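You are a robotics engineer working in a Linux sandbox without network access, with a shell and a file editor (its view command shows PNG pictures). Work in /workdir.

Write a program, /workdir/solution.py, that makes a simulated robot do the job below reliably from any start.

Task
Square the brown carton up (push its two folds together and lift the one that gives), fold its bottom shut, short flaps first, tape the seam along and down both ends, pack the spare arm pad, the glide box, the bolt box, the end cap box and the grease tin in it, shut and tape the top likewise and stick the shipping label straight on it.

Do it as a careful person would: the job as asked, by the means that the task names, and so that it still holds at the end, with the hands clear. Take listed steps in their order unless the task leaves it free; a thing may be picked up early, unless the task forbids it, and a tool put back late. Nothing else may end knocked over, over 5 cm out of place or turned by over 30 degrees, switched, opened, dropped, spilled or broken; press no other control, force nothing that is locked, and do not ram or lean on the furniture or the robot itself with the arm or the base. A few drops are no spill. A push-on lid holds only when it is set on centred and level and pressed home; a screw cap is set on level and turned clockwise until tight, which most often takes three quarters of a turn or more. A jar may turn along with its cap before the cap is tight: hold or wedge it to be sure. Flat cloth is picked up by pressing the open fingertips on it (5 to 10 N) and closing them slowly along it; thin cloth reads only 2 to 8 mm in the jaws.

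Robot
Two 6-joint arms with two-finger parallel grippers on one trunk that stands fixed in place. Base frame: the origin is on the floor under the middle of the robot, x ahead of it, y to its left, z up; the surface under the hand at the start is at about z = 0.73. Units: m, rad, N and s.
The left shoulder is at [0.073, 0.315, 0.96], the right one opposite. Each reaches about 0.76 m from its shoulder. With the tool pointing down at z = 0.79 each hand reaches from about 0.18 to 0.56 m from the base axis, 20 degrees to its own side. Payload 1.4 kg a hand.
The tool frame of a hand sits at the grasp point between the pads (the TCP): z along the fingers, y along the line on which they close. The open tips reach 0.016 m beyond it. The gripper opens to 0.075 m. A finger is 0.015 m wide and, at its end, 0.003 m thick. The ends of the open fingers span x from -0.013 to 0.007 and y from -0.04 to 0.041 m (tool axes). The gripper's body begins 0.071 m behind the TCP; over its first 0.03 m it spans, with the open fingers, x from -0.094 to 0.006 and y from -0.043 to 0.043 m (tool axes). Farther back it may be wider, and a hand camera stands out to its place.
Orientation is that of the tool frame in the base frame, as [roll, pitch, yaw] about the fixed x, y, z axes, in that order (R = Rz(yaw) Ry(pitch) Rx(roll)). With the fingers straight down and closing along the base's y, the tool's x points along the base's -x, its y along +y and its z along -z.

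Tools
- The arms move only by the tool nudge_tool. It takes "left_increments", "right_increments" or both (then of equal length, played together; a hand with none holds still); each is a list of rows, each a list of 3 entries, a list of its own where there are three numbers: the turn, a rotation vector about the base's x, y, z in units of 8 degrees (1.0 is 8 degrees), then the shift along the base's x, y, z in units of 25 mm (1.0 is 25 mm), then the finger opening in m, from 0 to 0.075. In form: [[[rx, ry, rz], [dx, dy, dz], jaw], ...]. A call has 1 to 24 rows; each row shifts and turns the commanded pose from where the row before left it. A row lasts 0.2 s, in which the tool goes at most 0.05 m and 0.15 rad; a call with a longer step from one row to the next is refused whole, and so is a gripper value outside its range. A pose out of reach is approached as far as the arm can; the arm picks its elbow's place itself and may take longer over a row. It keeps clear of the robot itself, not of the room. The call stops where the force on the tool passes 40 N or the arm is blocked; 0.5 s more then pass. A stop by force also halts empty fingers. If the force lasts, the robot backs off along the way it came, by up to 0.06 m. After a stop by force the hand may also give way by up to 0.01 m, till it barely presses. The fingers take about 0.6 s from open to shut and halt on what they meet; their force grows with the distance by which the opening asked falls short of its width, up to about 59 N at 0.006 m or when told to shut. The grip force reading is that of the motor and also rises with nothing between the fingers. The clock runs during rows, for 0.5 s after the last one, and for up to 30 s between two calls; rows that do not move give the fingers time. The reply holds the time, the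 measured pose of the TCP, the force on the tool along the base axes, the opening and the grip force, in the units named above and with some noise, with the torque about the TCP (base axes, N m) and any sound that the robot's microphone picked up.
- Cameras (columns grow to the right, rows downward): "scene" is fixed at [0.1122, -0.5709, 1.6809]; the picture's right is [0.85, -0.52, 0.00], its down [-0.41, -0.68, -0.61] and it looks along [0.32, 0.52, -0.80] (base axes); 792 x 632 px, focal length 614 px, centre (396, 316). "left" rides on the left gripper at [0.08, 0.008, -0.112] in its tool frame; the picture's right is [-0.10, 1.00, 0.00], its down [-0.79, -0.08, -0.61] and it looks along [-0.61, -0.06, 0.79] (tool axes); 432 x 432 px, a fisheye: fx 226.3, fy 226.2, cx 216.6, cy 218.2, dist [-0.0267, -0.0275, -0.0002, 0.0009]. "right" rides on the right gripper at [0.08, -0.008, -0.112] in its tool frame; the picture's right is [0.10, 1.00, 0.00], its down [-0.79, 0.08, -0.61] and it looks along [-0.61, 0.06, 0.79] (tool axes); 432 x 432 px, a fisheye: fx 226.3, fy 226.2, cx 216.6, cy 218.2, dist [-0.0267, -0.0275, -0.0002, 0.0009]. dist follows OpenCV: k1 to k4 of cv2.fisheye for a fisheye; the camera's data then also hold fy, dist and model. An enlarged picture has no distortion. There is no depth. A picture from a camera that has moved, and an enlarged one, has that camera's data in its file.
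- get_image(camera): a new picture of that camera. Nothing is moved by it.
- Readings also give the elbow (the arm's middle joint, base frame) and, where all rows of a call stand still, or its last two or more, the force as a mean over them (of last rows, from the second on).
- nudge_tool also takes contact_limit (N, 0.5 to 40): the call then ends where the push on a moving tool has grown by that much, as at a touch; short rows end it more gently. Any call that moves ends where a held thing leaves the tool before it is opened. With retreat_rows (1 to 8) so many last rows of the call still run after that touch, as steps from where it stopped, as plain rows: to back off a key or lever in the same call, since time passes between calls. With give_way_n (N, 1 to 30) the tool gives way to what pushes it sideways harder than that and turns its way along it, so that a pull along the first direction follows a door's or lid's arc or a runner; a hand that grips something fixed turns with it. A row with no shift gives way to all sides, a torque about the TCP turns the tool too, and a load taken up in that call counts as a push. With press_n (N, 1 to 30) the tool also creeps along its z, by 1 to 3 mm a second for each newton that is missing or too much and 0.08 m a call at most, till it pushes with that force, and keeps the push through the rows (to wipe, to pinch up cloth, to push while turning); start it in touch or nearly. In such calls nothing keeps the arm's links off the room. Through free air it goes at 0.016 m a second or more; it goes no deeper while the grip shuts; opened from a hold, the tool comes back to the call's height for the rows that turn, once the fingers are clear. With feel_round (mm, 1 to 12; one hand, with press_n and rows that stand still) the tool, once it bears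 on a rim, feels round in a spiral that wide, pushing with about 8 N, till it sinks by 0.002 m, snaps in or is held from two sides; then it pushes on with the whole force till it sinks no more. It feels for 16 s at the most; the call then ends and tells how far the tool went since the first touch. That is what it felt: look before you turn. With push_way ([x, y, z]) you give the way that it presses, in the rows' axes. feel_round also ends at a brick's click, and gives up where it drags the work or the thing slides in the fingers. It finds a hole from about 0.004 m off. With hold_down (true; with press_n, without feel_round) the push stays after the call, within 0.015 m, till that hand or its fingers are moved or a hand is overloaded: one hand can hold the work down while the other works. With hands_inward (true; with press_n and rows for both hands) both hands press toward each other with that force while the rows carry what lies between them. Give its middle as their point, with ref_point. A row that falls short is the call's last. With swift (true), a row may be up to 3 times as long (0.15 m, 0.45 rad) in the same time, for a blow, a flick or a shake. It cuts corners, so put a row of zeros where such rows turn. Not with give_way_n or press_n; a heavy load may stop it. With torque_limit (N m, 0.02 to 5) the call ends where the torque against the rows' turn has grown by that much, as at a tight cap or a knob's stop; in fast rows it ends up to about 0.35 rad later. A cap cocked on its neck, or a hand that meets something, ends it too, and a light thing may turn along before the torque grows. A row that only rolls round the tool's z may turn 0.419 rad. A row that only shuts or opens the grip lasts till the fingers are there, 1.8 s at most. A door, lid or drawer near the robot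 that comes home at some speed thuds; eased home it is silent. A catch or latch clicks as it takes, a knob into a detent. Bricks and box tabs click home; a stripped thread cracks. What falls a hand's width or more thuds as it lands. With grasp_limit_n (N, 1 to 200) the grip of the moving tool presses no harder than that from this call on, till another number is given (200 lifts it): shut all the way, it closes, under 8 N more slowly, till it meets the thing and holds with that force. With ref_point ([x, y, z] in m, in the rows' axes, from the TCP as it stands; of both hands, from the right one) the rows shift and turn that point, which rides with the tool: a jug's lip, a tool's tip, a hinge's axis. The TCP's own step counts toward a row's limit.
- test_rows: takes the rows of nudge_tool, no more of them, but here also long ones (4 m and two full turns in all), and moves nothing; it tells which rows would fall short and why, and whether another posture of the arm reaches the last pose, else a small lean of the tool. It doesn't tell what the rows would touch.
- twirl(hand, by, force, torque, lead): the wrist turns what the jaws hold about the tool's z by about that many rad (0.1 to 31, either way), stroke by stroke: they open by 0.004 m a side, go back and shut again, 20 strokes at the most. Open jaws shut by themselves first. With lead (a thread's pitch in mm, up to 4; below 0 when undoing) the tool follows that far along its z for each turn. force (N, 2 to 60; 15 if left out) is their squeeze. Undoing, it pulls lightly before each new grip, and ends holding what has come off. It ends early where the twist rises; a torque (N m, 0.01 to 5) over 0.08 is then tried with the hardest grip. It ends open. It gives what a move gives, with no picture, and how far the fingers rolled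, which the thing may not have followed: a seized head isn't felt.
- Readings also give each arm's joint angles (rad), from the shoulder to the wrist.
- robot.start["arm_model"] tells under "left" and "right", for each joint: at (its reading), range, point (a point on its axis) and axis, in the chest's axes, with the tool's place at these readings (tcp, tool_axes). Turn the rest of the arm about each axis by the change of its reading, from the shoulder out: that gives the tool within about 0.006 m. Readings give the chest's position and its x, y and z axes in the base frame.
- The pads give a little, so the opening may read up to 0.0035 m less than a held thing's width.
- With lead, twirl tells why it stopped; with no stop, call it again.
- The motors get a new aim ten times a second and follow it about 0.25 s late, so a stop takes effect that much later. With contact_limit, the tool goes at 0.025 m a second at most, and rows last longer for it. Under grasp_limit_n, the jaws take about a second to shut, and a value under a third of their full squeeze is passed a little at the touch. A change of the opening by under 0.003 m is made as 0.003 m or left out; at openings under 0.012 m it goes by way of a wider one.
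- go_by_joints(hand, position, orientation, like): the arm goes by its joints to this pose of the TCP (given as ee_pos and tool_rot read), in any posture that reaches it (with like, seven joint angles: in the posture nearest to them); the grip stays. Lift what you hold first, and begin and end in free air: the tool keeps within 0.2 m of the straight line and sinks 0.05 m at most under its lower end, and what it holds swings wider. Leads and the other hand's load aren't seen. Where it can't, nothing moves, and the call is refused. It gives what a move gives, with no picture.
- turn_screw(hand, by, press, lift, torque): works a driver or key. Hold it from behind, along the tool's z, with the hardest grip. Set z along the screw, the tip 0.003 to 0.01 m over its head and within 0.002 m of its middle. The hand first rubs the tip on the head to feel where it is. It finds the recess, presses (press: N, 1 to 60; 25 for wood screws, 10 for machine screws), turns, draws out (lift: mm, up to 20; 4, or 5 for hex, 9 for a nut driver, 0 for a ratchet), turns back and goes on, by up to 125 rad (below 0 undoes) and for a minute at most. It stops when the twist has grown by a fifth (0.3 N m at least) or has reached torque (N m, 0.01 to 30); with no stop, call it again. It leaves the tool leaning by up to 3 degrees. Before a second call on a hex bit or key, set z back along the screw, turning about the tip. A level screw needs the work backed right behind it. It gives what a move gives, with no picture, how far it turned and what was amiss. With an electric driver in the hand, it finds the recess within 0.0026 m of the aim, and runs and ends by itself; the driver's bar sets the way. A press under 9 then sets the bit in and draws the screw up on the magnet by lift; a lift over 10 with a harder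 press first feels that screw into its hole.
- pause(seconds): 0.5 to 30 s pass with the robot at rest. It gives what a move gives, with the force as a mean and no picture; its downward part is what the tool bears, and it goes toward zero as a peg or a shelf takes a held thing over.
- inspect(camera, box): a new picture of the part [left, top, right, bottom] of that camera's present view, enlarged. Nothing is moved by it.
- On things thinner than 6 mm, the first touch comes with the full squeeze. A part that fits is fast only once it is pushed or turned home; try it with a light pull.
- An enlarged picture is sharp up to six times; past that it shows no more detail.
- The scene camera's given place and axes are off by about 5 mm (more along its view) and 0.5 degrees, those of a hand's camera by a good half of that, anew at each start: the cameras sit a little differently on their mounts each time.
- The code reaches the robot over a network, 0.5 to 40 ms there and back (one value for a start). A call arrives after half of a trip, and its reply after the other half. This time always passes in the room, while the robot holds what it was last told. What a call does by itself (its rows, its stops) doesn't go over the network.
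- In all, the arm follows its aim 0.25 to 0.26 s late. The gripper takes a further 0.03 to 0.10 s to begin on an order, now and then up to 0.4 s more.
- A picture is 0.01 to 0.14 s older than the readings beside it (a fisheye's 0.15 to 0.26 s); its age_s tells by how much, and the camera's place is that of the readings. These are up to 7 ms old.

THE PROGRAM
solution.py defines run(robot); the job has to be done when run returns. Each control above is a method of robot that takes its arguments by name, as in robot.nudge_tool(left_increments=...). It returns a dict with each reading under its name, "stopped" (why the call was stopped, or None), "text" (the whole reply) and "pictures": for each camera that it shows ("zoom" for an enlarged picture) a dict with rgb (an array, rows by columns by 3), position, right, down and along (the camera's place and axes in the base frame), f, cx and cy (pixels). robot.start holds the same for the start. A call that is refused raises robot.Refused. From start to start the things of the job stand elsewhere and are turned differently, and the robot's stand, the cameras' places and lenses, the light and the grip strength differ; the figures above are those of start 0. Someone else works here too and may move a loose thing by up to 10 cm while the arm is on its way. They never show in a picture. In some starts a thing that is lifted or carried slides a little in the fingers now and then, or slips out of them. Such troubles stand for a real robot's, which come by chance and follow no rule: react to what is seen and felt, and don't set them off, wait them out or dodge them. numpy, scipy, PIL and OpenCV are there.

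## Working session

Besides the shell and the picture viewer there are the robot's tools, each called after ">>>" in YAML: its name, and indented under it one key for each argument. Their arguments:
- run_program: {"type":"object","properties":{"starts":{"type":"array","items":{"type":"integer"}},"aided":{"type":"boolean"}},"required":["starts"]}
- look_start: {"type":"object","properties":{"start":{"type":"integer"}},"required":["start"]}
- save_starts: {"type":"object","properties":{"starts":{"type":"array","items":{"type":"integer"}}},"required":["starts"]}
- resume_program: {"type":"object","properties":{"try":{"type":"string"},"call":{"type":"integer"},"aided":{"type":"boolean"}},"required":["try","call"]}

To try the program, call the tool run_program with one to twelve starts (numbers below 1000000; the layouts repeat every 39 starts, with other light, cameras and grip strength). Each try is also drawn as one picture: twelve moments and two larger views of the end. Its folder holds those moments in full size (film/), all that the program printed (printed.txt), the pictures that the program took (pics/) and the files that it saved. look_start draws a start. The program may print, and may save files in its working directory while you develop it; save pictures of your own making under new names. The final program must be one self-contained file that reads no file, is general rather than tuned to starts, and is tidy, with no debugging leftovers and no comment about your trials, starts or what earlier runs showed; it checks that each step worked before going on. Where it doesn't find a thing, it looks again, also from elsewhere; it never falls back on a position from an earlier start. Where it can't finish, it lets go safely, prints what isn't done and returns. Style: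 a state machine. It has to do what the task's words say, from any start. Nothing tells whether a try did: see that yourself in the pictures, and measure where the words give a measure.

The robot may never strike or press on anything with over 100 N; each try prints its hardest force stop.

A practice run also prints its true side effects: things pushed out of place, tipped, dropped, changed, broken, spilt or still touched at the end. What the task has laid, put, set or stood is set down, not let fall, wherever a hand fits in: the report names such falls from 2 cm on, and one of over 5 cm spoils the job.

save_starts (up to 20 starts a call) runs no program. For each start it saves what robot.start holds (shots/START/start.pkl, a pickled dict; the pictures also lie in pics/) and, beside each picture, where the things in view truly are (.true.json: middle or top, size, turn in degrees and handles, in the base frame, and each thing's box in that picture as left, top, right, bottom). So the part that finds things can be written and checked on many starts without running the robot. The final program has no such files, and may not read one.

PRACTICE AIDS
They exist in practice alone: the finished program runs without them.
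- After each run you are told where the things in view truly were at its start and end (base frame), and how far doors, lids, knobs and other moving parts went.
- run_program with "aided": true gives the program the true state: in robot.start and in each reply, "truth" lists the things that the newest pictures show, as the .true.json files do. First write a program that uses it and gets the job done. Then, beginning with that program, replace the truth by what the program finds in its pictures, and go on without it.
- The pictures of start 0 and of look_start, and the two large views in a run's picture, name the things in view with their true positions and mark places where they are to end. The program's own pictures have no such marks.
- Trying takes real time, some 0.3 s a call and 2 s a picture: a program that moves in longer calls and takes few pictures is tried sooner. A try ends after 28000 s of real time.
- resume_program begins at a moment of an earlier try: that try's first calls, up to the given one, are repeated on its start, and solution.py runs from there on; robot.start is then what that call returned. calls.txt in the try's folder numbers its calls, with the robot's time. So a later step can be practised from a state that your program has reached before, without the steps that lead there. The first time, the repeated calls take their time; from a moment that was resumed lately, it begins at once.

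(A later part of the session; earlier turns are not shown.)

```bash
cd /workdir; dev/l 2 210 | tail -22 | cut -c1-215; dev/l '5|19' 200 | grep -v "roll\|f[0-9]* nearer\|'rip'\|haul\|ribs\|  ninety\|upright\|shifted\|alone\|pinch\|carried\| stroke" | awk '/^##/{p=0;print} /== tape/{p=1} /TROUBLE/{print} p&&!/TROUBLE/' | sed 's/ top [-0-9/?]*//; s/tilt -\?0 //'
```

```text
333   haul lag [ 0. 0. -0. 2.] pull [0. 0. 0. 0.1]
334   haul lag [ 2. -1. -0. 3.] pull [ 0. 0.1 -0. 0.3]
340 carton met [0.58] at 0.376 0.009 53 open 90 flaps -0/1/-3/1 err [1.5 2.2 2.7] 0.2 tilt 0 open 89.6 bot 90/92/90/92 top 1/-0/0/-0
344 find met [0.58] order board at 0.668 0.293 0.730 4 err 0.7 2.4 0.5 mm 0.1 deg
347   haul lag [-23. -0.] pull [0. 0.]
348   haul lag [-17. 1.] pull [-2.1 -0. ]
349   haul lag [-7. -0.] pull [-3.6 0.1]
350   haul lag [-2. -2.] pull [-4.3 0. ]
351    ! nudge_tool {'stopped': 'stopped in row 3 (left hand): the force on the tool passed its limit at 84 N (the readings are from after the stop); the commanded pose is now the measured o
352    TROUBLE fetch_board stopped in row 3 (left hand): the force on the tool passed its limit at 84 N (the readings are from after the stop); the commanded pose is now the measured one T[0.374 0.006 0.782] a[
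359 find met [0.29 0.72] order board at 0.582 0.290 0.730 4 err 0.7 0.8 -0.3 mm 0.6 deg
363 find met [0.69] order board at 0.583 0.291 0.730 3 err 0.7 1.7 -0.3 mm 0.2 deg
366   haul lag [-23. 1.] pull [0. 0.]
367   haul lag [-20. 1.] pull [-2.1 0.1]
368   haul lag [-8. -1.] pull [-3.9 0.2]
369   haul lag [-0. -4.] pull [-4.6 0.1]
370   haul lag [51. -7.] pull [-4.7 -0.3]
371   haul lag [10. 2.] pull [-0.1 -0.9]
372   haul lag [-1. 5.] pull [ 0.9 -0.7]
373   haul lag [-2. 5.] pull [ 0.8 -0.3]
377 find met [0.31 0.76] order board at 0.498 0.290 0.729 2 err 0.8 0.9 -1.0 mm 0.2 deg
378    TROUBLE fetch_board the order board didn't follow T[0.374 0.006 0.782] a[0.00 0.00 1.00] b-127 tilt -0 open 89.6 bot 90/92/90/92 top 1/-0/0/-0 F [ 0 0 -3] [-1 -1 8]
## 073_start19
199 == tape t=298
203 find met [0.39 0.40] gun at 0.375 -0.300 0.774 72 err 2.3 2.0 2.9 mm 0.2 deg
204    down75 r dp [-3 -1 -2] F [ 0.3 0.8 -0.9] jaw 75.0
206    down75 r dp [ 0 -1 0] F [-0.1 0.3 -0. ] jaw 75.0
208    grip r dp [-2 0 -1] F [0.1 0. 0.3] jaw 21.8
214 held met [0.29 0.28 0.29 0.17 0.09] moved [ 2.4 -0.6 6.2] turned [ 0.2 1.1 -0.3] gun at 0.610 -0.058 1.031 -49 err 6.4 3.5 0.7 mm -21.0 deg
214 carton met [0.62] at 0.418 0.034 62 open 90 flaps 53/91/53/90 err [-0.8 3.8 0.8] 0.4 open 90.5 bot 54/93/54/89
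219 held met [0.33 0.35 0.32 0.05 0.09] moved [ 1.1 0.2 -8.8] turned [ 0.2 -2.2 -0. ] gun at 0.608 -0.062 1.032 -0 err 3.5 -0.1 1.4 mm 24.7 deg
219 carton met [0.53] at 0.418 0.036 62 open 90 flaps 90/90/91/90 err [-2.4 4.7 0.8] -0.5 open 90.3 bot 90/93/90/92
233    ! nudge_tool {'heard': 'snap, rip'}
248 held met [0.32 0.34 0.30 0.11 0.08] moved [-0.4 -0.1 -2.4] turned [-0.1 -1. -0. ] gun at 0.450 0.023 1.079 -23 err 1.1 -0.6 1.5 mm 20.6 deg
248 carton met [0.63] at 0.417 0.034 62 open 90 flaps 92/90/92/90 err [-2.2 2.8 0.8] -0.3 open 90.4 bot 90/94/90/93
268    ! nudge_tool {'heard': 'rip, snap'}
281 taped rips 19 snaps 2
282    ! nudge_tool {'heard': 'snap'}
285 == lay_gun t=407
289 held met [0.24 0.19 0.22 0.08 0.04] moved [-1.3 -1. 0.8] turned [-0.2 -0.7 -0.1] gun at 0.367 -0.305 0.816 74 err 2.3 1.1 5.2 mm 0.8 deg
293    set r dp [1 6 9] F [ 0.4 0.2 -1.5] jaw 21.8
297 find met [0.41 0.36] gun at 0.370 -0.296 0.773 74 err 0.7 5.5 1.8 mm 0.8 deg
299 carton met [0.51] at 0.415 0.036 63 open 90 flaps 92/90/92/90 err [-0.7 4.3 0.9] 0.6 open 90.4 bot 90/94/90/93
299 == turn_over t=425
303 carton met [0.52] at 0.415 0.037 61 open 90 flaps 91/90/93/90 err [-0.7 4.3 0.7] -1.4 open 90.4 bot 90/94/90/93
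311    up l dp [-5 -9 9] F [-5. -6.6 -0.5] jaw 0.0
311    up r dp [-4 4 -3] F [4.2 4.6 1.6] jaw 0.0
312    up T[0.415 0.034 0.873] a[-0.17 0.13 0.98] b-122 tilt 12 open 90.4 bot 90/93/90/92 F [-5 -7 0] [4 5 2]
314    down l dp [-6 -6 9] F [-3.9 -7.4 0.2] jaw 0.0
314    down r dp [0 4 8] F [ 4.7 7.1 -0.2] jaw 0.0
319 carton met [0.59 0.56] at 0.408 0.041 60 open 90 flaps 1/-0/1/0 err [0.4 2. 2.7] -0.8 open 90.4 bot 90/92/90/92
319 == fetch_board t=448
320 find met [0.84] order board at 0.482 0.450 0.729 -8 err -2.3 2.4 -1.2 mm -0.2 deg
324 carton met [0.66] at 0.407 0.043 60 open 90 flaps 1/0/0/1 err [0.2 3.4 2.7] -0.8 open 90.4 bot 90/92/90/92
337 carton met [0.72] at 0.374 0.040 53 open 90 flaps 1/1/0/2 err [-0.4 2.7 2.7] -0.5 open 90.4 bot 90/92/90/92
341 find met [0.92] order board at 0.482 0.450 0.729 -8 err -3.1 2.4 -0.8 mm -0.1 deg
352 find met [0.68] order board at 0.454 0.452 0.728 -8 err -2.3 1.1 -1.5 mm 1.0 deg
352 == pack t=484
355 find met [0.76] spare arm pad at 0.549 0.438 0.742 81 err -1.4 2.1 -0.6 mm 0.3 deg
356    down75 l dp [ 0 -1 3] F [-0.2 0.2 0.8] jaw 75.0
359    down75 l dp [-3 -4 0] F [0.3 0.6 0.3] jaw 75.0
362    grip l dp [ 4 -1 0] F [-0.4 0.3 0.2] jaw 50.1
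366 held met [0.45 0.45 0.34 0.17 0.22] moved [-1.1 0.8 -7.1] turned [-0. -5.6 0.3] spare arm pad at 0.399 0.062 0.955 -38 err 4.5 3.7 5.9 mm 0.3 deg
366 carton met [0.48] at 0.376 0.045 53 open 90 flaps 2/1/1/1 err [2. 7.2 2.9] -0.2 open 90.4 bot 90/92/90/92
371    ! nudge_tool {'the left forearm leant on something, up to 8 N': ''}
372    ! nudge_tool {'the left forearm leant on something, up to 9 N': ''}
373    ! nudge_tool {'the left forearm leant on something, up to 12 N': ''}
374    ! nudge_tool {'stopped': 'stopped in row 5 (left hand): the arm was blocked (forearm on something outside); the commanded pose is now the measured one', 'the left forearm leant on som
375    TROUBLE pack stopped in row 5 (left hand): the arm was blocked (forearm on something outside); the commanded pose is now the measured one T[0.376 0.036 0.786] a[0.03 -0.02 1.00] b-127 tilt -2 o
384 held met [0.50] moved [-0. -0.2 0.4] turned [ 0. -0.2 -0.1] spare arm pad at 0.396 0.072 0.950 -38 err 3.3 2.8 5.7 mm 0.2 deg
384 carton met [0.55] at 0.380 0.045 56 open 90 flaps 3/1/-1/1 err [-1. 3.7 2.9] -0.2 open 90.4 bot 90/92/90/91
390    ! nudge_tool {'the left forearm leant on something, up to 6 N': ''}
391    ! nudge_tool {'the left forearm leant on something, up to 9 N': ''}
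392    ! nudge_tool {'the left forearm leant on something, up to 11 N': ''}
392    set l dp [ 19 -12 21] F [-2.1 1.3 -7. ] jaw 49.8
393    ! nudge_tool {'stopped': 'stopped in row 5 (left hand): the arm was blocked (forearm on something outside); the commanded pose is now the measured one', 'the left forearm leant on som
394    TROUBLE pack stopped in row 5 (left hand): the arm was blocked (forearm on something outside); the commanded pose is now the measured one T[0.384 0.040 0.790] a[0.05 -0.04 1.00] b-124 tilt -4 o
395    ! nudge_tool {'the left forearm leant on something, up to 4 N': ''}
396    ! nudge_tool {'the left forearm leant on something, up to 9 N': ''}
## 073_start5
63    TROUBLE centre the carton isn't between the boards T[0.539 -0.052 0.737] a[0.99 -0.11 0.00] b-6 open 2.0 bot 0/0/0/-0 F [0 0 0] [-1 -1 2]
222 == tape t=319
227 find met [0.42 0.44] gun at 0.386 -0.481 0.774 43 err 2.3 -0.5 3.2 mm 0.2 deg
228    down75 r dp [-4 0 -1] F [ 1.1 0.7 -1.4] jaw 74.9
231    down75 r dp [ 0 -2 2] F [ 0.3 0.4 -1.1] jaw 74.9
234    grip r dp [ 0 -1 -1] F [ 0.2 0.2 -0.6] jaw 21.8
240 held met [0.31 0.31 0.34 0.05 0.09] moved [ 2.8 -1.5 3.4] turned [ 0.1 1.9 -0.8] gun at 0.593 -0.183 1.015 -103 err 2.8 1.2 -0.1 mm -40.8 deg
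240 carton met [0.60] at 0.425 -0.041 50 open 90 flaps 55/90/54/90 err [-1.4 1.2 0.9] -0.2 open 89.3 bot 54/95/54/93
247 held met [0.33 0.26 0.31 0.06 0.05] moved [ 0.5 0.1 -2.3] turned [-0.2 -0.5 0.1] gun at 0.592 -0.184 1.017 -93 err 2.3 -0.2 0.4 mm -53.1 deg
247 carton met [0.49] at 0.427 -0.038 48 open 90 flaps 90/90/90/90 err [-0.9 4. 0.8] -1.6 open 89.1 bot 90/95/90/93
276 held met [0.34 0.26 0.33 0.05 0.05] moved [0.3 0. 0.5] turned [-0.1 0.6 -0.4] gun at 0.454 -0.058 1.074 -55 err 1.8 -0.8 -2.0 mm -24.9 deg
276 carton met [0.61] at 0.425 -0.039 49 open 90 flaps 91/90/92/90 err [-0.5 1. 0.8] -0.3 open 89.2 bot 90/95/90/93
304    ! nudge_tool {'heard': 'snap'}
304 taped rips 19 snaps 1
308 == lay_gun t=428
312 held met [0.31 0.33 0.22 0.07 0.04] moved [-2.3 0.8 -2.9] turned [ 0.1 -5.5 0.3] gun at 0.378 -0.483 0.814 43 err 1.1 0.4 0.6 mm 0.6 deg
316    set r dp [3 1 5] F [-0.1 0. -0.8] jaw 21.8
320 find met [0.49] gun at 0.383 -0.479 0.771 43 err 1.3 1.8 0.4 mm 0.1 deg
322 carton met [0.58] at 0.423 -0.038 50 open 90 flaps 91/90/94/90 err [-1.5 0.7 0.9] -0.1 open 89.2 bot 90/95/90/93
322 == turn_over t=446
326 carton met [0.61] at 0.423 -0.038 50 open 90 flaps 91/90/94/90 err [-1.5 0.2 0.7] -0.1 open 89.2 bot 90/95/90/93
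334    up l dp [-8 -7 11] F [-5.6 -6.4 -0.5] jaw 0.0
334    up r dp [ 1 2 -2] F [5.2 5. 1.2] jaw 0.0
335    up T[0.407 -0.040 0.872] a[0.18 -0.12 0.98] b-129 tilt -13 open 89.1 bot 90/94/90/93 F [-6 -6 -1] [5 5 1]
337    down l dp [-9 -6 12] F [-4.6 -7. 0.2] jaw 0.0
337    down r dp [0 2 4] F [ 5.9 6.1 -0. ] jaw 0.0
342 carton met [0.66 0.42] at 0.412 -0.043 51 open 90 flaps 2/-1/1/1 err [-0.2 0.6 2.7] -0.3 open 89.1 bot 90/94/90/93
342 == fetch_board t=469
343 find met [0.91] order board at 0.615 0.318 0.729 -0 err -0.5 0.6 -0.7 mm 0.1 deg
347 carton met [0.69] at 0.411 -0.042 51 open 90 flaps 2/-1/-1/1 err [-0.7 1.6 2.6] -0.2 open 89.1 bot 90/93/90/93
361 carton met [0.76] at 0.375 0.039 53 open 90 flaps 2/-1/1/2 err [0. 0. 2.7] 0.0 open 89.1 bot 90/93/90/93
365 find met [0.68] order board at 0.615 0.319 0.729 -1 err -0.1 1.9 -0.7 mm -0.4 deg
379 find met [0.55] order board at 0.432 0.322 0.729 -0 err -102.0 1.7 -1.0 mm -0.2 deg
379 == pack t=508
382 find met [0.31 0.66] spare arm pad at 0.439 0.326 0.738 90 err -0.4 5.3 -4.5 mm -0.2 deg
385 find met [0.52] spare arm pad at 0.438 0.325 0.738 90 err -1.4 5.1 -4.1 mm 0.4 deg
386    down75 l dp [-4 1 0] F [ 0.2 -0. 0. ] jaw 75.1
389    down75 l dp [2 0 3] F [ 0.1 0.2 -1.6] jaw 75.1
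392    grip l dp [-1 0 0] F [ 0. 0.1 -0.1] jaw 49.9
396 held met [0.57] moved [-2.7 1.4 -3.4] turned [-0. 0.9 0.4] spare arm pad at 0.396 0.066 0.951 142 err 0.5 0.1 0.8 mm -0.4 deg
396 carton met [0.57] at 0.373 0.039 54 open 90 flaps 2/0/-0/2 err [-1.9 0.4 2.9] 0.2 open 89.1 bot 90/93/90/92
403    ! nudge_tool {'the left forearm leant on something, up to 6 N': ''}
403    set l dp [ 11 -10 11] F [-1. 1.2 -3.2] jaw 49.9
404    ! nudge_tool {'the left forearm leant on something, up to 7 N': ''}
405    ! nudge_tool {'the left forearm leant on something, up to 7 N': ''}
406 find met [0.52] spare arm pad at 0.403 0.057 0.738 143 err -5.2 2.3 -0.1 mm 0.5 deg
407 == pack t=545
410 find met [0.00 0.46] glide box at 0.652 0.280 0.741 -90 err 2.6 0.1 -1.3 mm 0.3 deg
413 find met [0.32 0.33] glide box at 0.655 0.277 0.744 -91 err 6.2 -2.1 1.6 mm -0.9 deg
414    down75 l dp [-43 -1 -31] F [-3.7 -0.2 -0.7] jaw 75.1
415    TROUBLE pack the jaws don't get round the glide box T[0.375 0.040 0.782] a[-0.00 -0.00 1.00] b-127 open 89.1 bot 90/90/90/90 F [-4 0 -1] [ 2 1 -5]
422 find met [0.41 0.44] glide box at 0.646 0.278 0.745 -89 err 4.1 -0.1 3.1 mm 1.1 deg
423    down75 l dp [-36 -4 -31] F [-2.9 0.2 -0.5] jaw 75.1
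424    TROUBLE pack the jaws don't get round the glide box T[0.375 0.040 0.782] a[-0.00 -0.00 1.00] b-127 open 89.1 bot 90/90/90/90 F [-3 0 -1] [0 0 1]
```

```bash
cd /workdir && wc -l src/* && cat src/job.py
```

```text
   315 src/arms.py
    57 src/body.py
   233 src/eyes.py
   120 src/geometry.py
   730 src/job.py
   118 src/poses.py
   108 src/shapes.py
   262 src/vision.py
  1943 total


# ---------------------------------------------------------------- the job

LEANS = range(4, 60, 2)
TUBE_X, PIVOT, RETRIES = 0.548, 0.036, 0
SHUT = dict(left=0, right=0)
# For each thing that is picked up: its width between the jaws, its weight and the squeeze that it bears.
HANDLING = {'gun': (0.022, 4.3, 200), 'spare arm pad': (0.048, 2.0, 12), 'glide box': (0.05, 2.4, 12),
            'bolt box': (0.04, 1.0, 12), 'grease tin': (0.052, 1.0, 12), 'end cap box': (0.055, 2.0, 12)}
# The load goes in as two stacks in the middle, out of the flaps' way: how far across, how high, turned by how much.
PACKING = {'spare arm pad': (0.034, 0.0, 90), 'glide box': (-0.034, 0.0, 90), 'bolt box': (0.034, 0.024, 90),
           'grease tin': (-0.034, 0.038, 90), 'end cap box': (0.034, 0.054, 0)}


class Job:
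    """The states of the job: each does one step, checks it and names the next."""

    def __init__(self, robot):
        self.arms = Arms(robot)
        self.eyes = Eyes(robot, self.arms)
        self.home, self.packed, self.tries = {}, [], Counter()

    def travel(self, goals, jaws=None):
        held = [self.arms[hand].held.name for hand in HANDS if self.arms[hand].held]
        self.arms.travel(goals, self.eyes.parts(*held), jaws)

    def park(self, *hands):
        self.travel({hand: park(hand) for hand in hands})

    def look_at_carton(self, *hands, **unsure):
        views = self.eyes.overlook(self.eyes.carton.middle()[:3, 3], 0.3) + self.eyes.look(*hands)
        return self.eyes.find_carton(views, **unsure)

    def look_at_flaps(self, which, **expected):
        self.expect(**expected)
        views = self.eyes.overlook(self.eyes.carton.middle()[:3, 3], 0.3) + self.eyes.look(*HANDS)
        self.eyes.find_carton(views, flaps=0.05)
        return self.eyes.find_flaps(views, which)

    def go_to_carton(self, goals, jaws, **unsure):
        """Takes the hands to the carton, and finds it from there, where it should still be."""
        before = self.eyes.carton.place
        self.travel(goals, jaws)
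        if pieces_between(before, self.look_at_carton(*HANDS, **unsure).place, 0.025, 0.2) > 1:
            raise Trouble('the carton has been moved')
        return self.eyes.carton

    def look_at(self, name, *hands):
        return self.eyes.find(name, self.eyes.overlook(self.eyes.things[name][:3, 3], 0.25) + self.eyes.look(*hands))

    def expect(self, **changes):
        """Notes what a move should have made of the carton, for the next look to start from."""
        self.eyes.carton = self.eyes.carton._replace(**changes)

    def corridor(self, x):
        """The place midway between the two boards at x, turned along them."""
        lines = []
        for name, side in (('order board', 1), ('packing board', -1)):
            board = self.eyes.things[name]
            slope = np.tan(heading(board))
            across = SHAPES[name][0].half[1] * np.hypot(1, slope)
            lines.append((board[1, 3] + slope * (x - board[0, 3]) - side * across, np.arctan(slope)))
        return level(x, *np.mean(lines, 0))

    def station(self):
        """Where the carton stands while it is shut and taped: there both hands get at its flaps and its seam."""
        x, y = 0.46 if self.packed else 0.42, np.clip(self.corridor(0.45)[1, 3], -0.05, 0.04)
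        return level(x, y, (54 + 130 * y) * DEG)

    def gun_rest(self):
        """Where the gun lies between its uses: on its board and across the arm, so that it can be taken either way round."""
        things, rests = self.eyes.things, []
        for across in np.linspace(-0.005, 0.035, 9):
            x, y, z = apply(things['packing board'], (-0.115, across, BOARD + GUN_HEIGHT))
            bearing = np.arctan2(y - SHOULDER['right'][1], x - SHOULDER['right'][0])
            rests.append(level(x, y, bearing + 67 * DEG, z) @ shift(-SHAPES['gun'][0].pose[:3, 3] * [1, 1, 0]))
        return max(rests, key=lambda rest: min(clearance(moved(rest, GUN_BALLS), placed(things['feeder'], SHAPES['feeder'])), 0.01))

    def take(self, hand, name, grips):
        """Picks a thing up from above, by that one of the grips which the arm reaches best."""
        arms, arm = self.arms, self.arms[hand]
        width, weight, squeeze = HANDLING[name]
        others = self.eyes.parts(name, 'order board', 'packing board')
        for _ in range(3):
            pose = self.eyes.things[name]
            grip = arm.easiest(lambda grip: pose @ grip, grips, 0.5)
            angles = arm.angles(pose @ grip)[0]
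            jaw = max(np.linspace(0.075, min(width + 0.028, 0.075), 4), key=lambda jaw: min(clearance(arm.balls(angles, jaw), others), 0.002))
            self.travel({hand: arm.above(pose @ grip, 0.08)}, {hand: jaw})
            goal = self.look_at(name, hand) @ grip
            if pieces_between(pose @ grip, goal, 0.02, 0.25) == 1:
                break
        for height, step in ((0.04, 0.02), (0.0, 0.01)):
            arms.move({hand: raised(goal, height)}, step)
            say('down%.0f' % (jaw * 1000), hand)  # dev
            if np.linalg.norm((arms.pose(hand) - goal)[:3, 3] - height * Z) > 0.014:
                raise Trouble(f"the jaws don't get round the {name}")
            arms.settle(hand)
        arms.stay(5, jaws={hand: 0}, grasp_limit_n=squeeze)
        say('grip', hand)  # dev
        if abs(arms.opening(hand) - width) > 0.006:
            raise Trouble(f'the jaws missed the {name}')
        # The jaws have brought the thing to their middle; along and across them it has stayed where it was.
        seat = shift(apply(inv(arms.pose(hand)), goal[:3, 3]) * (1, 0, 1)) @ inv(grip)
        arm.held = Held(name, seat, GUN_BALLS if name == 'gun' else cover(SHAPES[name][0]), weight)
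        arms.move({hand: arm.above(arm.goal, 0.05)})

    def put(self, hand, pose, wider):
        """Sets down what a hand holds close over its place, and opens the jaws by so much."""
        arms, arm = self.arms, self.arms[hand]
        name, goal = arm.held.name, pose @ inv(arm.held.pose)
        arms.move({hand: raised(goal, 0.012)}, 0.018)
        arms.settle(hand)
        arms.move({hand: raised(goal, -0.003)}, 0.006)
        say('set', hand)  # dev
        self.eyes.things[name], arm.held, arm.point = pose, None, TIP * Z
        arms.stay(3, jaws={hand: HANDLING[name][0] + wider})

    def put_gun(self, pose):
        arm = self.arms['right']
        self.travel(dict(right=arm.above(pose @ inv(arm.held.pose), 0.05)))
        self.eyes.find_held('right', self.eyes.overlook(pose[:3, 3], 0.25) + self.eyes.look('right'))
        self.put('right', pose, 0.028)
        self.arms.move(dict(right=arm.above(arm.goal, 0.08)))
        if pieces_between(self.look_at('gun', 'right'), pose, 0.03, 0.3) > 1:
            raise Trouble("the gun doesn't lie where it was set")

    def haul(self, spots, start, goal, press):
        """Takes a thing over the table from start to goal by fingertips at spots(hand, place), which push as press() tells."""
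        arms, hands = self.arms, list(press())

        def lags():
            return np.array([(arms[h].goal - arms.pose(h))[:3, 3] * [1, 1, 0] for h in hands])

        arms.play({h: [spots(h, start)] * 3 for h in hands}, pushes=press())
        count, at_rest, pulls = pieces_between(start, goal, 0.03, 0.15), lags(), np.zeros((len(hands), 3))
        for k in range(count + 4):
            places = [blend(start, goal, min(1, (k + i / 3) / count)) for i in (1, 2, 3)]
            arms.play({h: [spots(h, place) for place in places] for h in hands}, rest=0,
                      pushes={h: press()[h] + pull for h, pull in zip(hands, pulls)})
            note('  haul', lag=((lags() - at_rest) * 1000).round()[:, :2].ravel(), pull=pulls[:, :2].ravel())  # dev
            if k >= count - 1 and np.abs(lags() - at_rest).max() < 0.006:
                break
            pulls = np.clip(pulls + 90 * (lags() - at_rest), -9, 9)
        arms.ease_off(*hands)

    def drag(self, spots, start, goal, press):
        """Drags a flat thing under fingertips that spots(hand, place, height) sets on it."""
        arms = self.arms
        arms.move({h: [spots(h, start, 0.015), spots(h, start, -0.002)] for h in press}, 0.012)
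        self.haul(lambda h, place: spots(h, place, -0.002), start, goal, lambda: {h: -press[h] * Z for h in press})
        arms.move({h: arms[h].above(arms.pose(h), 0.05) for h in press})

    def move_board(self, goal, spot, press):
        """Drags the order board, with what lies on it, under a fingertip set so far ahead of its middle."""
        arm, things = self.arms['left'], self.eyes.things
        before = things['order board']
        spot *= np.sign(before[0, 0])

        def tip(hand, place, height):
            point = apply(place, (spot, 0, BOARD + height))
            return arm.eased(lambda lean: slanted(hand, np.eye(4), point, lean, 0, Y if goal[1, 3] < 0.33 else -Y))

        self.travel(dict(left=tip('left', before, 0.06)), dict(left=0))
        self.drag(tip, self.look_at('order board', 'left'), goal, dict(left=press))
        for name in ITEMS[len(self.packed):]:
            things[name] = goal @ inv(before) @ things[name]
        things['order board'] = goal
        found = self.look_at('order board', 'left')
        for name in ITEMS[len(self.packed):]:
            things[name] = found @ inv(goal) @ things[name]
        if pieces_between(found, goal, 0.03, 0.4) > 1:
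            raise Trouble("the order board didn't follow")

    def clasp(self, height, goal, goal_height):
        """Sets both hands' fingertips on the long walls of the standing carton. Returns their poses by place and height."""
        arms, place = self.arms, self.eyes.carton.place
        ends = ((place, height), (goal, goal_height))
        swings = {h: arms[h].easiest(lambda s: [on_long_wall(h, *end, s) for end in ends], sorted(range(-40, 75, 5), key=lambda s: abs(s - first)))
                  for h, first in (('left', 45), ('right', 20))}

        def tips(hand, place, height, out=0.0, spin=0):
            return on_long_wall(hand, place, height, swings[hand] - SIDE[hand] * spin, out)

        place = self.go_to_carton({h: tips(h, place, height + 0.02, 0.03) for h in HANDS}, SHUT, flaps=0.05).place
        arms.move({h: tips(h, place, height, 0.015) for h in HANDS})
        arms.settle(*HANDS)
        arms.move({h: tips(h, place, height) for h in HANDS}, 0.008)
        return tips

    def inward(self, force):
        """Pushes of the two hands toward each other."""
        way = unit(self.arms.tip('right') - self.arms.tip('left'))
        return dict(left=force * way, right=-force * way)

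    def unclasp(self):
        arms, out = self.arms, self.inward(-0.025)
        arms.ease_off(*HANDS)
        arms.move({h: [shift(out[h] + up * Z) @ arms[h].goal for up in (0.003, 0.03)] for h in HANDS})

    def slide(self, goal, slack=1):
        """Slides the standing carton to a place, unless it is there."""
        for _ in range(3):
            if pieces_between(self.eyes.carton.place, goal, 0.012 * slack, 0.09 * slack) == 1:
                return
            height = 0.08 if self.eyes.carton.stance == ON_BOTTOM else 0.15
            tips = self.clasp(height, goal, height)
            self.haul(lambda h, place: tips(h, place, height), self.eyes.carton.place, goal, lambda: self.inward(8))
            self.unclasp()
            self.expect(place=goal)
            self.look_at_carton(*HANDS, flaps=0.05)
        if pieces_between(self.eyes.carton.place, goal, 0.025, 0.17) > 1:
            raise Trouble("the carton doesn't slide to its place")

    def roomiest(self, places, others):
        """The first of some places at which the standing carton has room beside the other things."""
        rim = edge_points(box(shift(0, 0, 0.02), (WIDTH + 2 * CARD, 2 * END, 0.03), BROWN), 0.02)[0]
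        return max(places, key=lambda place: min(clearance(moved(place, np.column_stack([rim, 0 * rim[:, 0]])), others), 0.02))

    def survey(self):
        """Finds everything, and learns from the same pictures how arms and cameras stray."""
        arms, eyes = self.arms, self.eyes
        self.park(*HANDS)
        views = eyes.look(*CAMERAS)
        eyes.first_look(views)
        eyes.calibrate(views, (14, 10, 7, 5, 3))
        eyes.find_small_things(views)
        middle = eyes.carton.middle()[:3, 3]
        for view in SURVEY:
            self.travel({h: arms[h].eased(lambda more: survey_pose(h, middle, view, more), range(0, 50, 5)) for h in HANDS})
            views += eyes.look(*HANDS)
        self.travel({hand: park(hand) for hand in HANDS}, SHUT)
        for hand in HANDS:
            eyes.sight_fingertips(hand, views)
        for pose in (eyes.carton.middle(), eyes.things['order board'], eyes.things['packing board']):
            views += eyes.overlook(pose[:3, 3], 0.25)
        eyes.calibrate(views, (10, 7, 5, 3))
        eyes.find_small_things(views[:3] + views[-5:])
        met = eyes.calibrate(views, (4, 3, 2, 1.5, 1.3))
        note('survey', met=met, views=views)  # dev
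        if met < WELL_MET:
            raise Trouble("the pictures don't agree")
        return 'turn_gun'

    def turn_gun(self):
        """Turns the gun on its board, out of the carton's way and to where it can be taken for taping."""
        if not self.arms['right'].held:
            self.take('right', 'gun', [CARRYING_GRIP])
            self.home.setdefault('gun', self.eyes.things['gun'])
        self.put_gun(self.gun_rest())
        return 'centre'

    def centre(self):
        """Drags the flat carton to the middle between the boards, where there is room at both folds."""
        arms = self.arms
        place = self.look_at_carton().place
        goal = self.corridor(TUBE_X) @ shift(0, WIDTH / 2 - 0.004, 0)
        spots = dict(left=(-0.02, 0.07, 0.01), right=(-0.02, -0.13, 0.014))

        def tips(hand, place, height, lean=None):
            return slanted(hand, place, spots[hand] + height * Z, lean or leans[hand], 10)

        leans = {h: arms[h].easiest(lambda lean: [tips(h, p, 0.04, lean) for p in (place, goal)], LEANS) for h in HANDS}
        place = self.go_to_carton({h: tips(h, place, 0.04) for h in HANDS}, SHUT).place
        self.drag(tips, place, shift(0.012 * X) @ goal, dict(left=4, right=4))
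        self.expect(place=goal)
        if pieces_between(self.look_at_carton(*HANDS).place, goal, 0.02, 0.1) > 1:
            raise Trouble("the carton isn't between the boards")
        return 'squeeze'

    def at_fold(self, hand, place, y, z):
        """Shut fingertips beside the lying carton, toed in so that one corner of them meets its fold."""
        tilt, toe = dict(left=(24, 8), right=(16, -4))[hand]
        toed = place @ shift(-0.03, y, 0) @ turn(toe * DEG * Z)
        return self.arms[hand].eased(lambda lean: slanted(hand, toed, z * Z, lean, tilt), LEANS)
< truncated lines 287-457 >
...fold_long'

    def fold_long(self):
        """Folds the long flaps by turns, each hand bracing the carton against the other, and creases them."""
        arms, centre = self.arms, self.eyes.carton.centre()

        def at(hand, angle, reach, *more):
            return arms[hand].eased(lambda lean: on_long_flap(hand, centre, angle, reach, lean, *more))

        def reached(hand):
            x, _, z = apply(inv(centre), arms.tip(hand))
            return flap_angle(WIDTH / 2 - SIDE[hand] * x, z - CREASES[0])

        centre = self.go_to_carton(dict(left=at('left', 0, 0.075, 0.025), right=at('right', 0, 0.052, 0.025)), SHUT, flaps=0.05).centre()
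        arms.move(dict(left=at('left', 0, 0.075, 0.02), right=at('right', 0, 0.052, 0.02)))
        # For the back flap and then the front one: its angle, how far from its crease it is pushed, and how hard.
        keys = np.array([(0, 0.075, 0, 0, 0.05, 0), (16, 0.075, 5.2, 10, 0.05, 5), (34, 0.074, 5.4, 10, 0.05, 4.5),
                         (24, 0.074, 2, 4, 0.05, 2), (24, 0.05, 2, 4, 0.075, 1.5), (30, 0.05, 6, 16, 0.075, 5.2),
                         (30, 0.05, 5, 50, 0.072, 5.5), (30, 0.072, 4, 48, 0.072, 5), (50, 0.07, 5.6, 52, 0.07, 5.6),
                         (70, 0.067, 5.8, 70, 0.067, 5.8), (90, 0.066, 6, 90, 0.066, 6)]).reshape(-1, 2, 3)
        for a, b in zip(keys, keys[1:]):
            rows = dict(zip(HANDS, np.linspace(a, b, int(max(np.abs(b - a)[:, 0].max(), 12) / 4) + 1)[1:].swapaxes(0, 1)))
            arms.play({h: [at(h, angle, reach) for angle, reach, _ in rows[h]] for h in HANDS}, rest=0,
                      pushes={h: [-push * (SIDE[h] * np.cos(angle * DEG) * centre[:3, 0] + np.sin(angle * DEG) * Z)
                                  for angle, _, push in rows[h]] for h in HANDS})
            if b[0, 0] in (34, 50, 90) or b[1, 0] == 50:  # dev
                peek('stroke %d %d tips %.0f %.0f' % (b[0, 0], b[1, 0], *map(reached, HANDS)))  # dev
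        arms.wait(15)
        arms.move({h: [shift(SIDE[h] * out * centre[:3, 0] + up * Z) @ arms[h].goal for out, up in ((0.015, 0.04), (0.03, 0.08))]
                   for h in HANDS}, pushes={h: 0 * Z for h in HANDS})
        if self.look_at_flaps([0, 2], flaps=vec(52, 90, 52, 90) * DEG).min() < 35:
            raise Trouble("a long flap didn't fold")
        return 'tape'

    def tape(self):
        """Holds the long flaps shut and runs the gun up one end, along the seam and down the other end."""
        arms, eyes, gun = self.arms, self.eyes, self.arms['right']
        if not gun.held:
            self.park('left')
            self.take('right', 'gun', [TAPING_GRIP])
        centre, steer, wall, top = eyes.carton.centre(), 0.0, END + ROLLER_RADIUS, LID + ROLLER_RADIUS

        def aim(y, z, pitch):
            return rolling(centre @ shift(steer, 0, 0), y, z, pitch) @ inv(gun.held.pose)

        def look():
            views = eyes.overlook(centre[:3, 3], 0.35) + eyes.look(*HANDS)
            if not eyes.find_held('right', views):
                raise Trouble("can't make out how the gun sits in the jaws")
            gun.point = apply(gun.held.pose, ROLLER)
            return eyes.find_carton(views, flaps=0.05).centre()

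        def roll(stations, push, hold=None):
            """Takes the roller through stations (y, z, pitch) with a push (y, z), steering it onto the seam."""
            nonlocal steer
            pushes = dict(right=centre[:3, 1:3] @ push)
            if hold:
                pushes['left'] = centre[:3, 1:3] @ hold
            for station in stations:
                arms.move({**{h: arms[h].goal for h in pushes}, 'right': aim(*station)}, 0.012, pushes=pushes, rest=1)
                off = apply(inv(centre), arms.tip('right'))
                steer = np.clip(steer - 0.5 * off[0], -0.03, 0.03)
                note('  roll', at=(off * 1000).round(), steer=round(steer * 1000), F=centre[:3, :3].T @ arms.force('right'), heard=arms.heard[-1])  # dev

        self.travel(dict(left=raised(on_both_flaps(centre, 52)[0], 0.035), right=aim(-wall - 0.035, 0.02, 88)), dict(left=0.072))
        centre = look()
        arms.move(dict(left=raised(on_both_flaps(centre, 52)[0], 0.025)))
        arms.settle('left')
        angles = np.arange(48, 93, 4)
        poses, jaws = zip(*(on_both_flaps(centre, a) for a in angles))
        arms.play(dict(left=poses), dict(left=jaws), dict(left=-np.outer(np.interp(angles, (52, 90), (0, 13)), Z)))
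        self.expect(flaps=np.full(4, np.pi / 2))
        centre = look()
        arms.move(dict(right=aim(-wall - 0.01, 0.001, 88)))
        arms.settle('right')
        heard = len(arms.heard)
        roll([(-wall, 0.001, 88)], (3, 0), (-1.5, -13))
        roll([(-wall, z, 88) for z in np.linspace(0.001, 0.05, 6)], (6, 0.5), (-3, -13))
        roll([(-wall, LID + 0.004, 88)], (1, 0), (0, -13))
        roll([(-END - 0.006, top + 0.002, 86), (-END + 0.008, top + 0.002, 84)], (0, 0))
        roll([(y, top, 82) for y in np.linspace(-0.115, -0.01, 11)], (1, -7))
        arms.move(dict(left=shift(0.02 * centre[:3, 1] + 0.03 * Z) @ arms['left'].goal), pushes=dict(left=0 * Z))
        arms.move(dict(left=brace(centre, 0.03)), jaws=dict(left=0))
        centre = look()
        arms.move(dict(left=brace(centre, 0.003)), 0.01)
        arms.stay(2, pushes=dict(left=-12 * Z))
        roll([(y, top, np.interp(y, (0, 0.12), (78, 44))) for y in np.linspace(0, 0.115, 12)], (1, -7))
        roll([(0.117, top, 44), (END + 0.006, top + 0.002, 42), (wall + 0.002, LID + 0.002, 40), (wall + 0.002, LID - 0.008, 40)], (0, 0))
        roll([(wall, LID - 0.008, 38)], (-3, 0), (1.5, -12))
        roll(np.linspace((wall, LID - 0.008, 38), (wall, -0.003, 41), 6), (-6, -0.5), (3, -12))
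        for pitch in range(45, 75, 4):
            roll([(wall, -0.003, pitch)], (-5, 0))
            if 'snap' in arms.heard[-1]:
                break
        note('taped', rips=sum('rip' in sound for sound in arms.heard[heard:]), snaps=sum('snap' in sound for sound in arms.heard[heard:]))  # dev
        roll([(wall + 0.02, 0.015, 52)], (0, 0), (0, -12))
        arms.move(dict(left=brace(centre, 0.04)), pushes=dict(left=0 * Z))
        self.park('left')
        arms.move(dict(right=aim(wall + 0.01, 0.11, 55)))
        return 'lay_gun'

    def lay_gun(self):
        """Lays the gun on its board, turned as it was taken."""
        self.put_gun(self.gun_rest())
        self.look_at_carton('left', flaps=0.1)
        return 'turn_over' if self.eyes.carton.stance == ON_FLAPS else 'turn_carton'

    def turn_over(self):
        """Lifts the carton by two points below its middle, so that it swings bottom down, and sets it down."""
        arms, eyes = self.arms, self.eyes
        grip, high = CREASES[0] + FLAP - PIVOT, 0.178
        goal = self.station()
        tips = self.clasp(grip, goal, high)
        place = eyes.carton.place
        arms.stay(3, pushes=self.inward(10))
        arms.move({h: [tips(h, place, grip + 0.024), tips(h, goal, grip + 0.044, 0, 10)] for h in HANDS}, 0.012)
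        arms.move({h: tips(h, goal, high, 0, 15) for h in HANDS}, 0.008)
        arms.wait(2)
        say('up')  # dev
        peek('up')  # dev
        arms.move({h: tips(h, goal, 0.12, 0, 15) for h in HANDS}, 0.012)
        arms.move({h: tips(h, goal, LID + PIVOT - 0.003, 0, 15) for h in HANDS}, 0.008)
        say('down')  # dev
        self.unclasp()
        guesses = [eyes.carton._replace(place=goal, stance=ON_BOTTOM, flaps=np.zeros(4)), eyes.carton._replace(place=goal)]
        if self.look_at_carton(*HANDS, guesses=guesses, flaps=0.05).stance != ON_BOTTOM:
            raise Trouble("the carton didn't turn over")
        return 'fetch_board'

    def fetch_board(self):
        """Brings the carton and the order board to where the left hand reaches straight down to both."""
        things = self.eyes.things
        board = self.look_at('order board')
        self.home.setdefault('order board', board)
        too_far = max(np.linalg.norm((things[name][:3, 3] - SHOULDER['left'])[:2]) for name in ITEMS[len(self.packed):]) - 0.49
        goal = shift(-max(too_far, 0), 0, 0) @ board
        boards = placed(goal, SHAPES['order board']) + self.eyes.parts('carton')
        self.slide(self.roomiest([level(0.375, y, (49 + 100 * y) * DEG) for y in np.linspace(0.04, -0.05, 10)], boards))
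        self.park('right')
        if too_far > 0.01:
            self.move_board(goal, -0.153, 12)
        return 'pack'

    def pack(self):
        """Takes the next thing from the order board and sets it in the carton."""
        arms, eyes, arm, name = self.arms, self.eyes, self.arms['left'], ITEMS[len(self.packed)]
        across, height, yaw = PACKING[name]
        if not arm.held:
            grip = tool((0.008, 0, 2 * SHAPES[name][0].half[2] + 0.001), -Z, -X)
            self.take('left', name, [turn((yaw + a) * DEG * Z) @ grip for a in range(90, 450, 90 if SHAPES[name][0].disc else 180)])

        def spot():
            place = eyes.carton.place @ shift(across, 0, 2 * CARD + height)
            return level(*place[:2, 3], heading(place @ tool(0 * Z, -Z, Y) @ arm.held.pose), place[2, 3])

        def over(pose, *heights):
            return [arm.above(pose, TABLE + z - pose[2, 3]) for z in heights]

        self.travel(dict(left=over(spot() @ inv(arm.held.pose), 0.24)[0]))
        views = eyes.overlook(eyes.carton.middle()[:3, 3], 0.3) + eyes.look('left')
        eyes.find_held('left', views)
        eyes.find_carton(views, flaps=0.05)
        arms.move(dict(left=over(spot() @ inv(arm.held.pose), 0.24, 0.21)))
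        arms.settle('left')
        arms.move(dict(left=over(spot() @ inv(arm.held.pose), 0.18, 0.15, 0.125)), 0.018)
        self.put('left', spot(), 0.01)
        arms.move(dict(left=over(arm.goal, 0.125, 0.15, 0.18)), 0.02)
        inside = apply(inv(eyes.carton.place), eyes.find(name, eyes.look('left'))[:3, 3])
        arms.move(dict(left=over(arm.goal, 0.23)))
        if abs(inside[0]) > WIDTH / 2 or abs(inside[1]) > LENGTH / 2:
            raise Trouble(f"the {name} isn't in the carton")
        self.packed.append(name)
        del eyes.things[name]
        return 'pack' if len(self.packed) < len(ITEMS) else 'return_board'

    def return_board(self):
        """Pushes the order board back, and slides the carton to the station."""
        home = self.home['order board']
        if pieces_between(self.look_at('order board'), home, 0.015, 0.4) > 1:
            self.move_board(home, 0.0, 7)
        self.slide(self.station())
        return 'fold_short'

    def turn_carton(self):
        """Turns the carton's seam toward the robot, as the label will lie in the hand."""
        y = np.clip(self.corridor(0.48)[1, 3], -0.06, 0.04)
        self.slide(level(0.48, y, (98 + 100 * y) * DEG))
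        self.park('left')
        return 'return_gun'

    def return_gun(self):
        """Turns the gun back to how it lay."""
        if not self.arms['right'].held:
            self.take('right', 'gun', [CARRYING_GRIP])
        self.put_gun(self.home['gun'])
        return 'label'

    def label(self):
        """Draws the label off its feeder and lays it on the carton, beside the seam."""
        arms, eyes, label = self.arms, self.eyes, self.eyes.things['label']

        def spot():
            return eyes.carton.centre() @ shift(-0.04, 0, LID) @ turn(-np.pi / 2 * Z)

        def at(label, back, up, grip):
            return label @ shift(-back, 0, up) @ grip

        grips = [label_grip(slope, yaw) for slope in (20, 28, 36, 44) for yaw in (0, -8, -16, 8)]
        grip = arms['right'].easiest(lambda grip: [at(label, 0.045, 0.01, grip), at(spot(), 0.04, 0.01, grip)], grips)
        self.travel(dict(right=at(label, 0.045, 0.02, grip)), dict(right=0.03))
        label = self.look_at('label', 'right')
        for back in (0.03, 0.0):
            arms.move(dict(right=at(label, back, 0, grip)), 0.01)
            arms.settle('right')
        arms.stay(5, jaws=dict(right=0), grasp_limit_n=20)
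        say('pinch', 'right')  # dev
        arms.move(dict(right=[at(label, 0.02, 0.015, grip), at(label, 0.04, 0.04, grip)]), 0.008)
        arms.move(dict(right=at(label, 0.04, 0.11, grip)))
        arms.move(dict(right=at(spot(), 0, 0.095, grip)))
        self.look_at_carton('right')
        arms.move(dict(right=at(spot(), 0, 0.07, grip)))
        arms.settle('right')
        peek('over', 0.15)  # dev
        arms.move(dict(right=at(spot(), 0, 0.007, grip)), 0.008)
        peek('down', 0.15)  # dev
        arms.stay(3, jaws=dict(right=0.008))
        arms.move(dict(right=[at(spot(), 0.03, 0.01, grip), at(spot(), 0.04, 0.06, grip)]), 0.008)
        eyes.things['label'] = spot()
        return 'press_label'

    def press_label(self):
        """Presses the label down from end to end, and checks that it sits straight."""
        arms, eyes = self.arms, self.eyes

        def tips(along, height):
            return arms['right'].eased(lambda lean: slanted('right', eyes.things['label'], (along, 0, height), lean, 0))

        self.travel(dict(right=tips(0, 0.06)), dict(right=0.045))
        label = self.look_at('label', 'right')
        for along in (0, 0.042, -0.042):
            arms.move(dict(right=[tips(along, 0.015), tips(along, -0.002)]), 0.015)
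            arms.stay(3, pushes=dict(right=-8 * Z))
            arms.move(dict(right=tips(along, 0.015)), pushes=dict(right=0 * Z))
        self.park(*HANDS)
        if abs((inv(self.look_at_carton().place) @ label)[0, 0]) > np.sin(10 * DEG):
            print("The label doesn't sit straight.")
        return None

    def recover(self):
        """Takes the pushes off, lets go of all but a held thing, and draws the hands back."""
        arms = self.arms
        for arm in arms.arm.values():
            if arm.held and arms.opening(arm.hand) < HANDLING[arm.held.name][0] - 0.008:
                self.eyes.things[arm.held.name] = self.eyes.things[arm.held.name]
                arm.held = None
            arm.point = TIP * Z
        arms.ease_off(*HANDS)
        arms.stay(3, jaws={h: arms[h].jaw if arms[h].held else min(arms.opening(h) + 0.012, 0.075) for h in HANDS})
        arms.move({h: [arms[h].above(arms[h].goal @ shift(0, 0, -0.02), up) for up in (0.01, 0.06)] for h in HANDS}, 0.02)
        self.park(*HANDS)


AFTER_TROUBLE = {'fold_long': 'fold_short'}


def run(robot):
    job, state = Job(robot), 'survey'
    job, state = spy(job, state)  # dev
    while state:
        try:
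            state = getattr(job, state)()
            state = mark(state)  # dev
        except Trouble as trouble:
            print(f'{state}: {trouble}')
            peek('TROUBLE %s %s' % (state, trouble))  # dev
            job.tries[state] += 1
            try:
                job.recover()
            except Trouble as more:
                print(more)
                return
            if job.tries[state] > RETRIES:
                return
            state = AFTER_TROUBLE.get(state, state)
```

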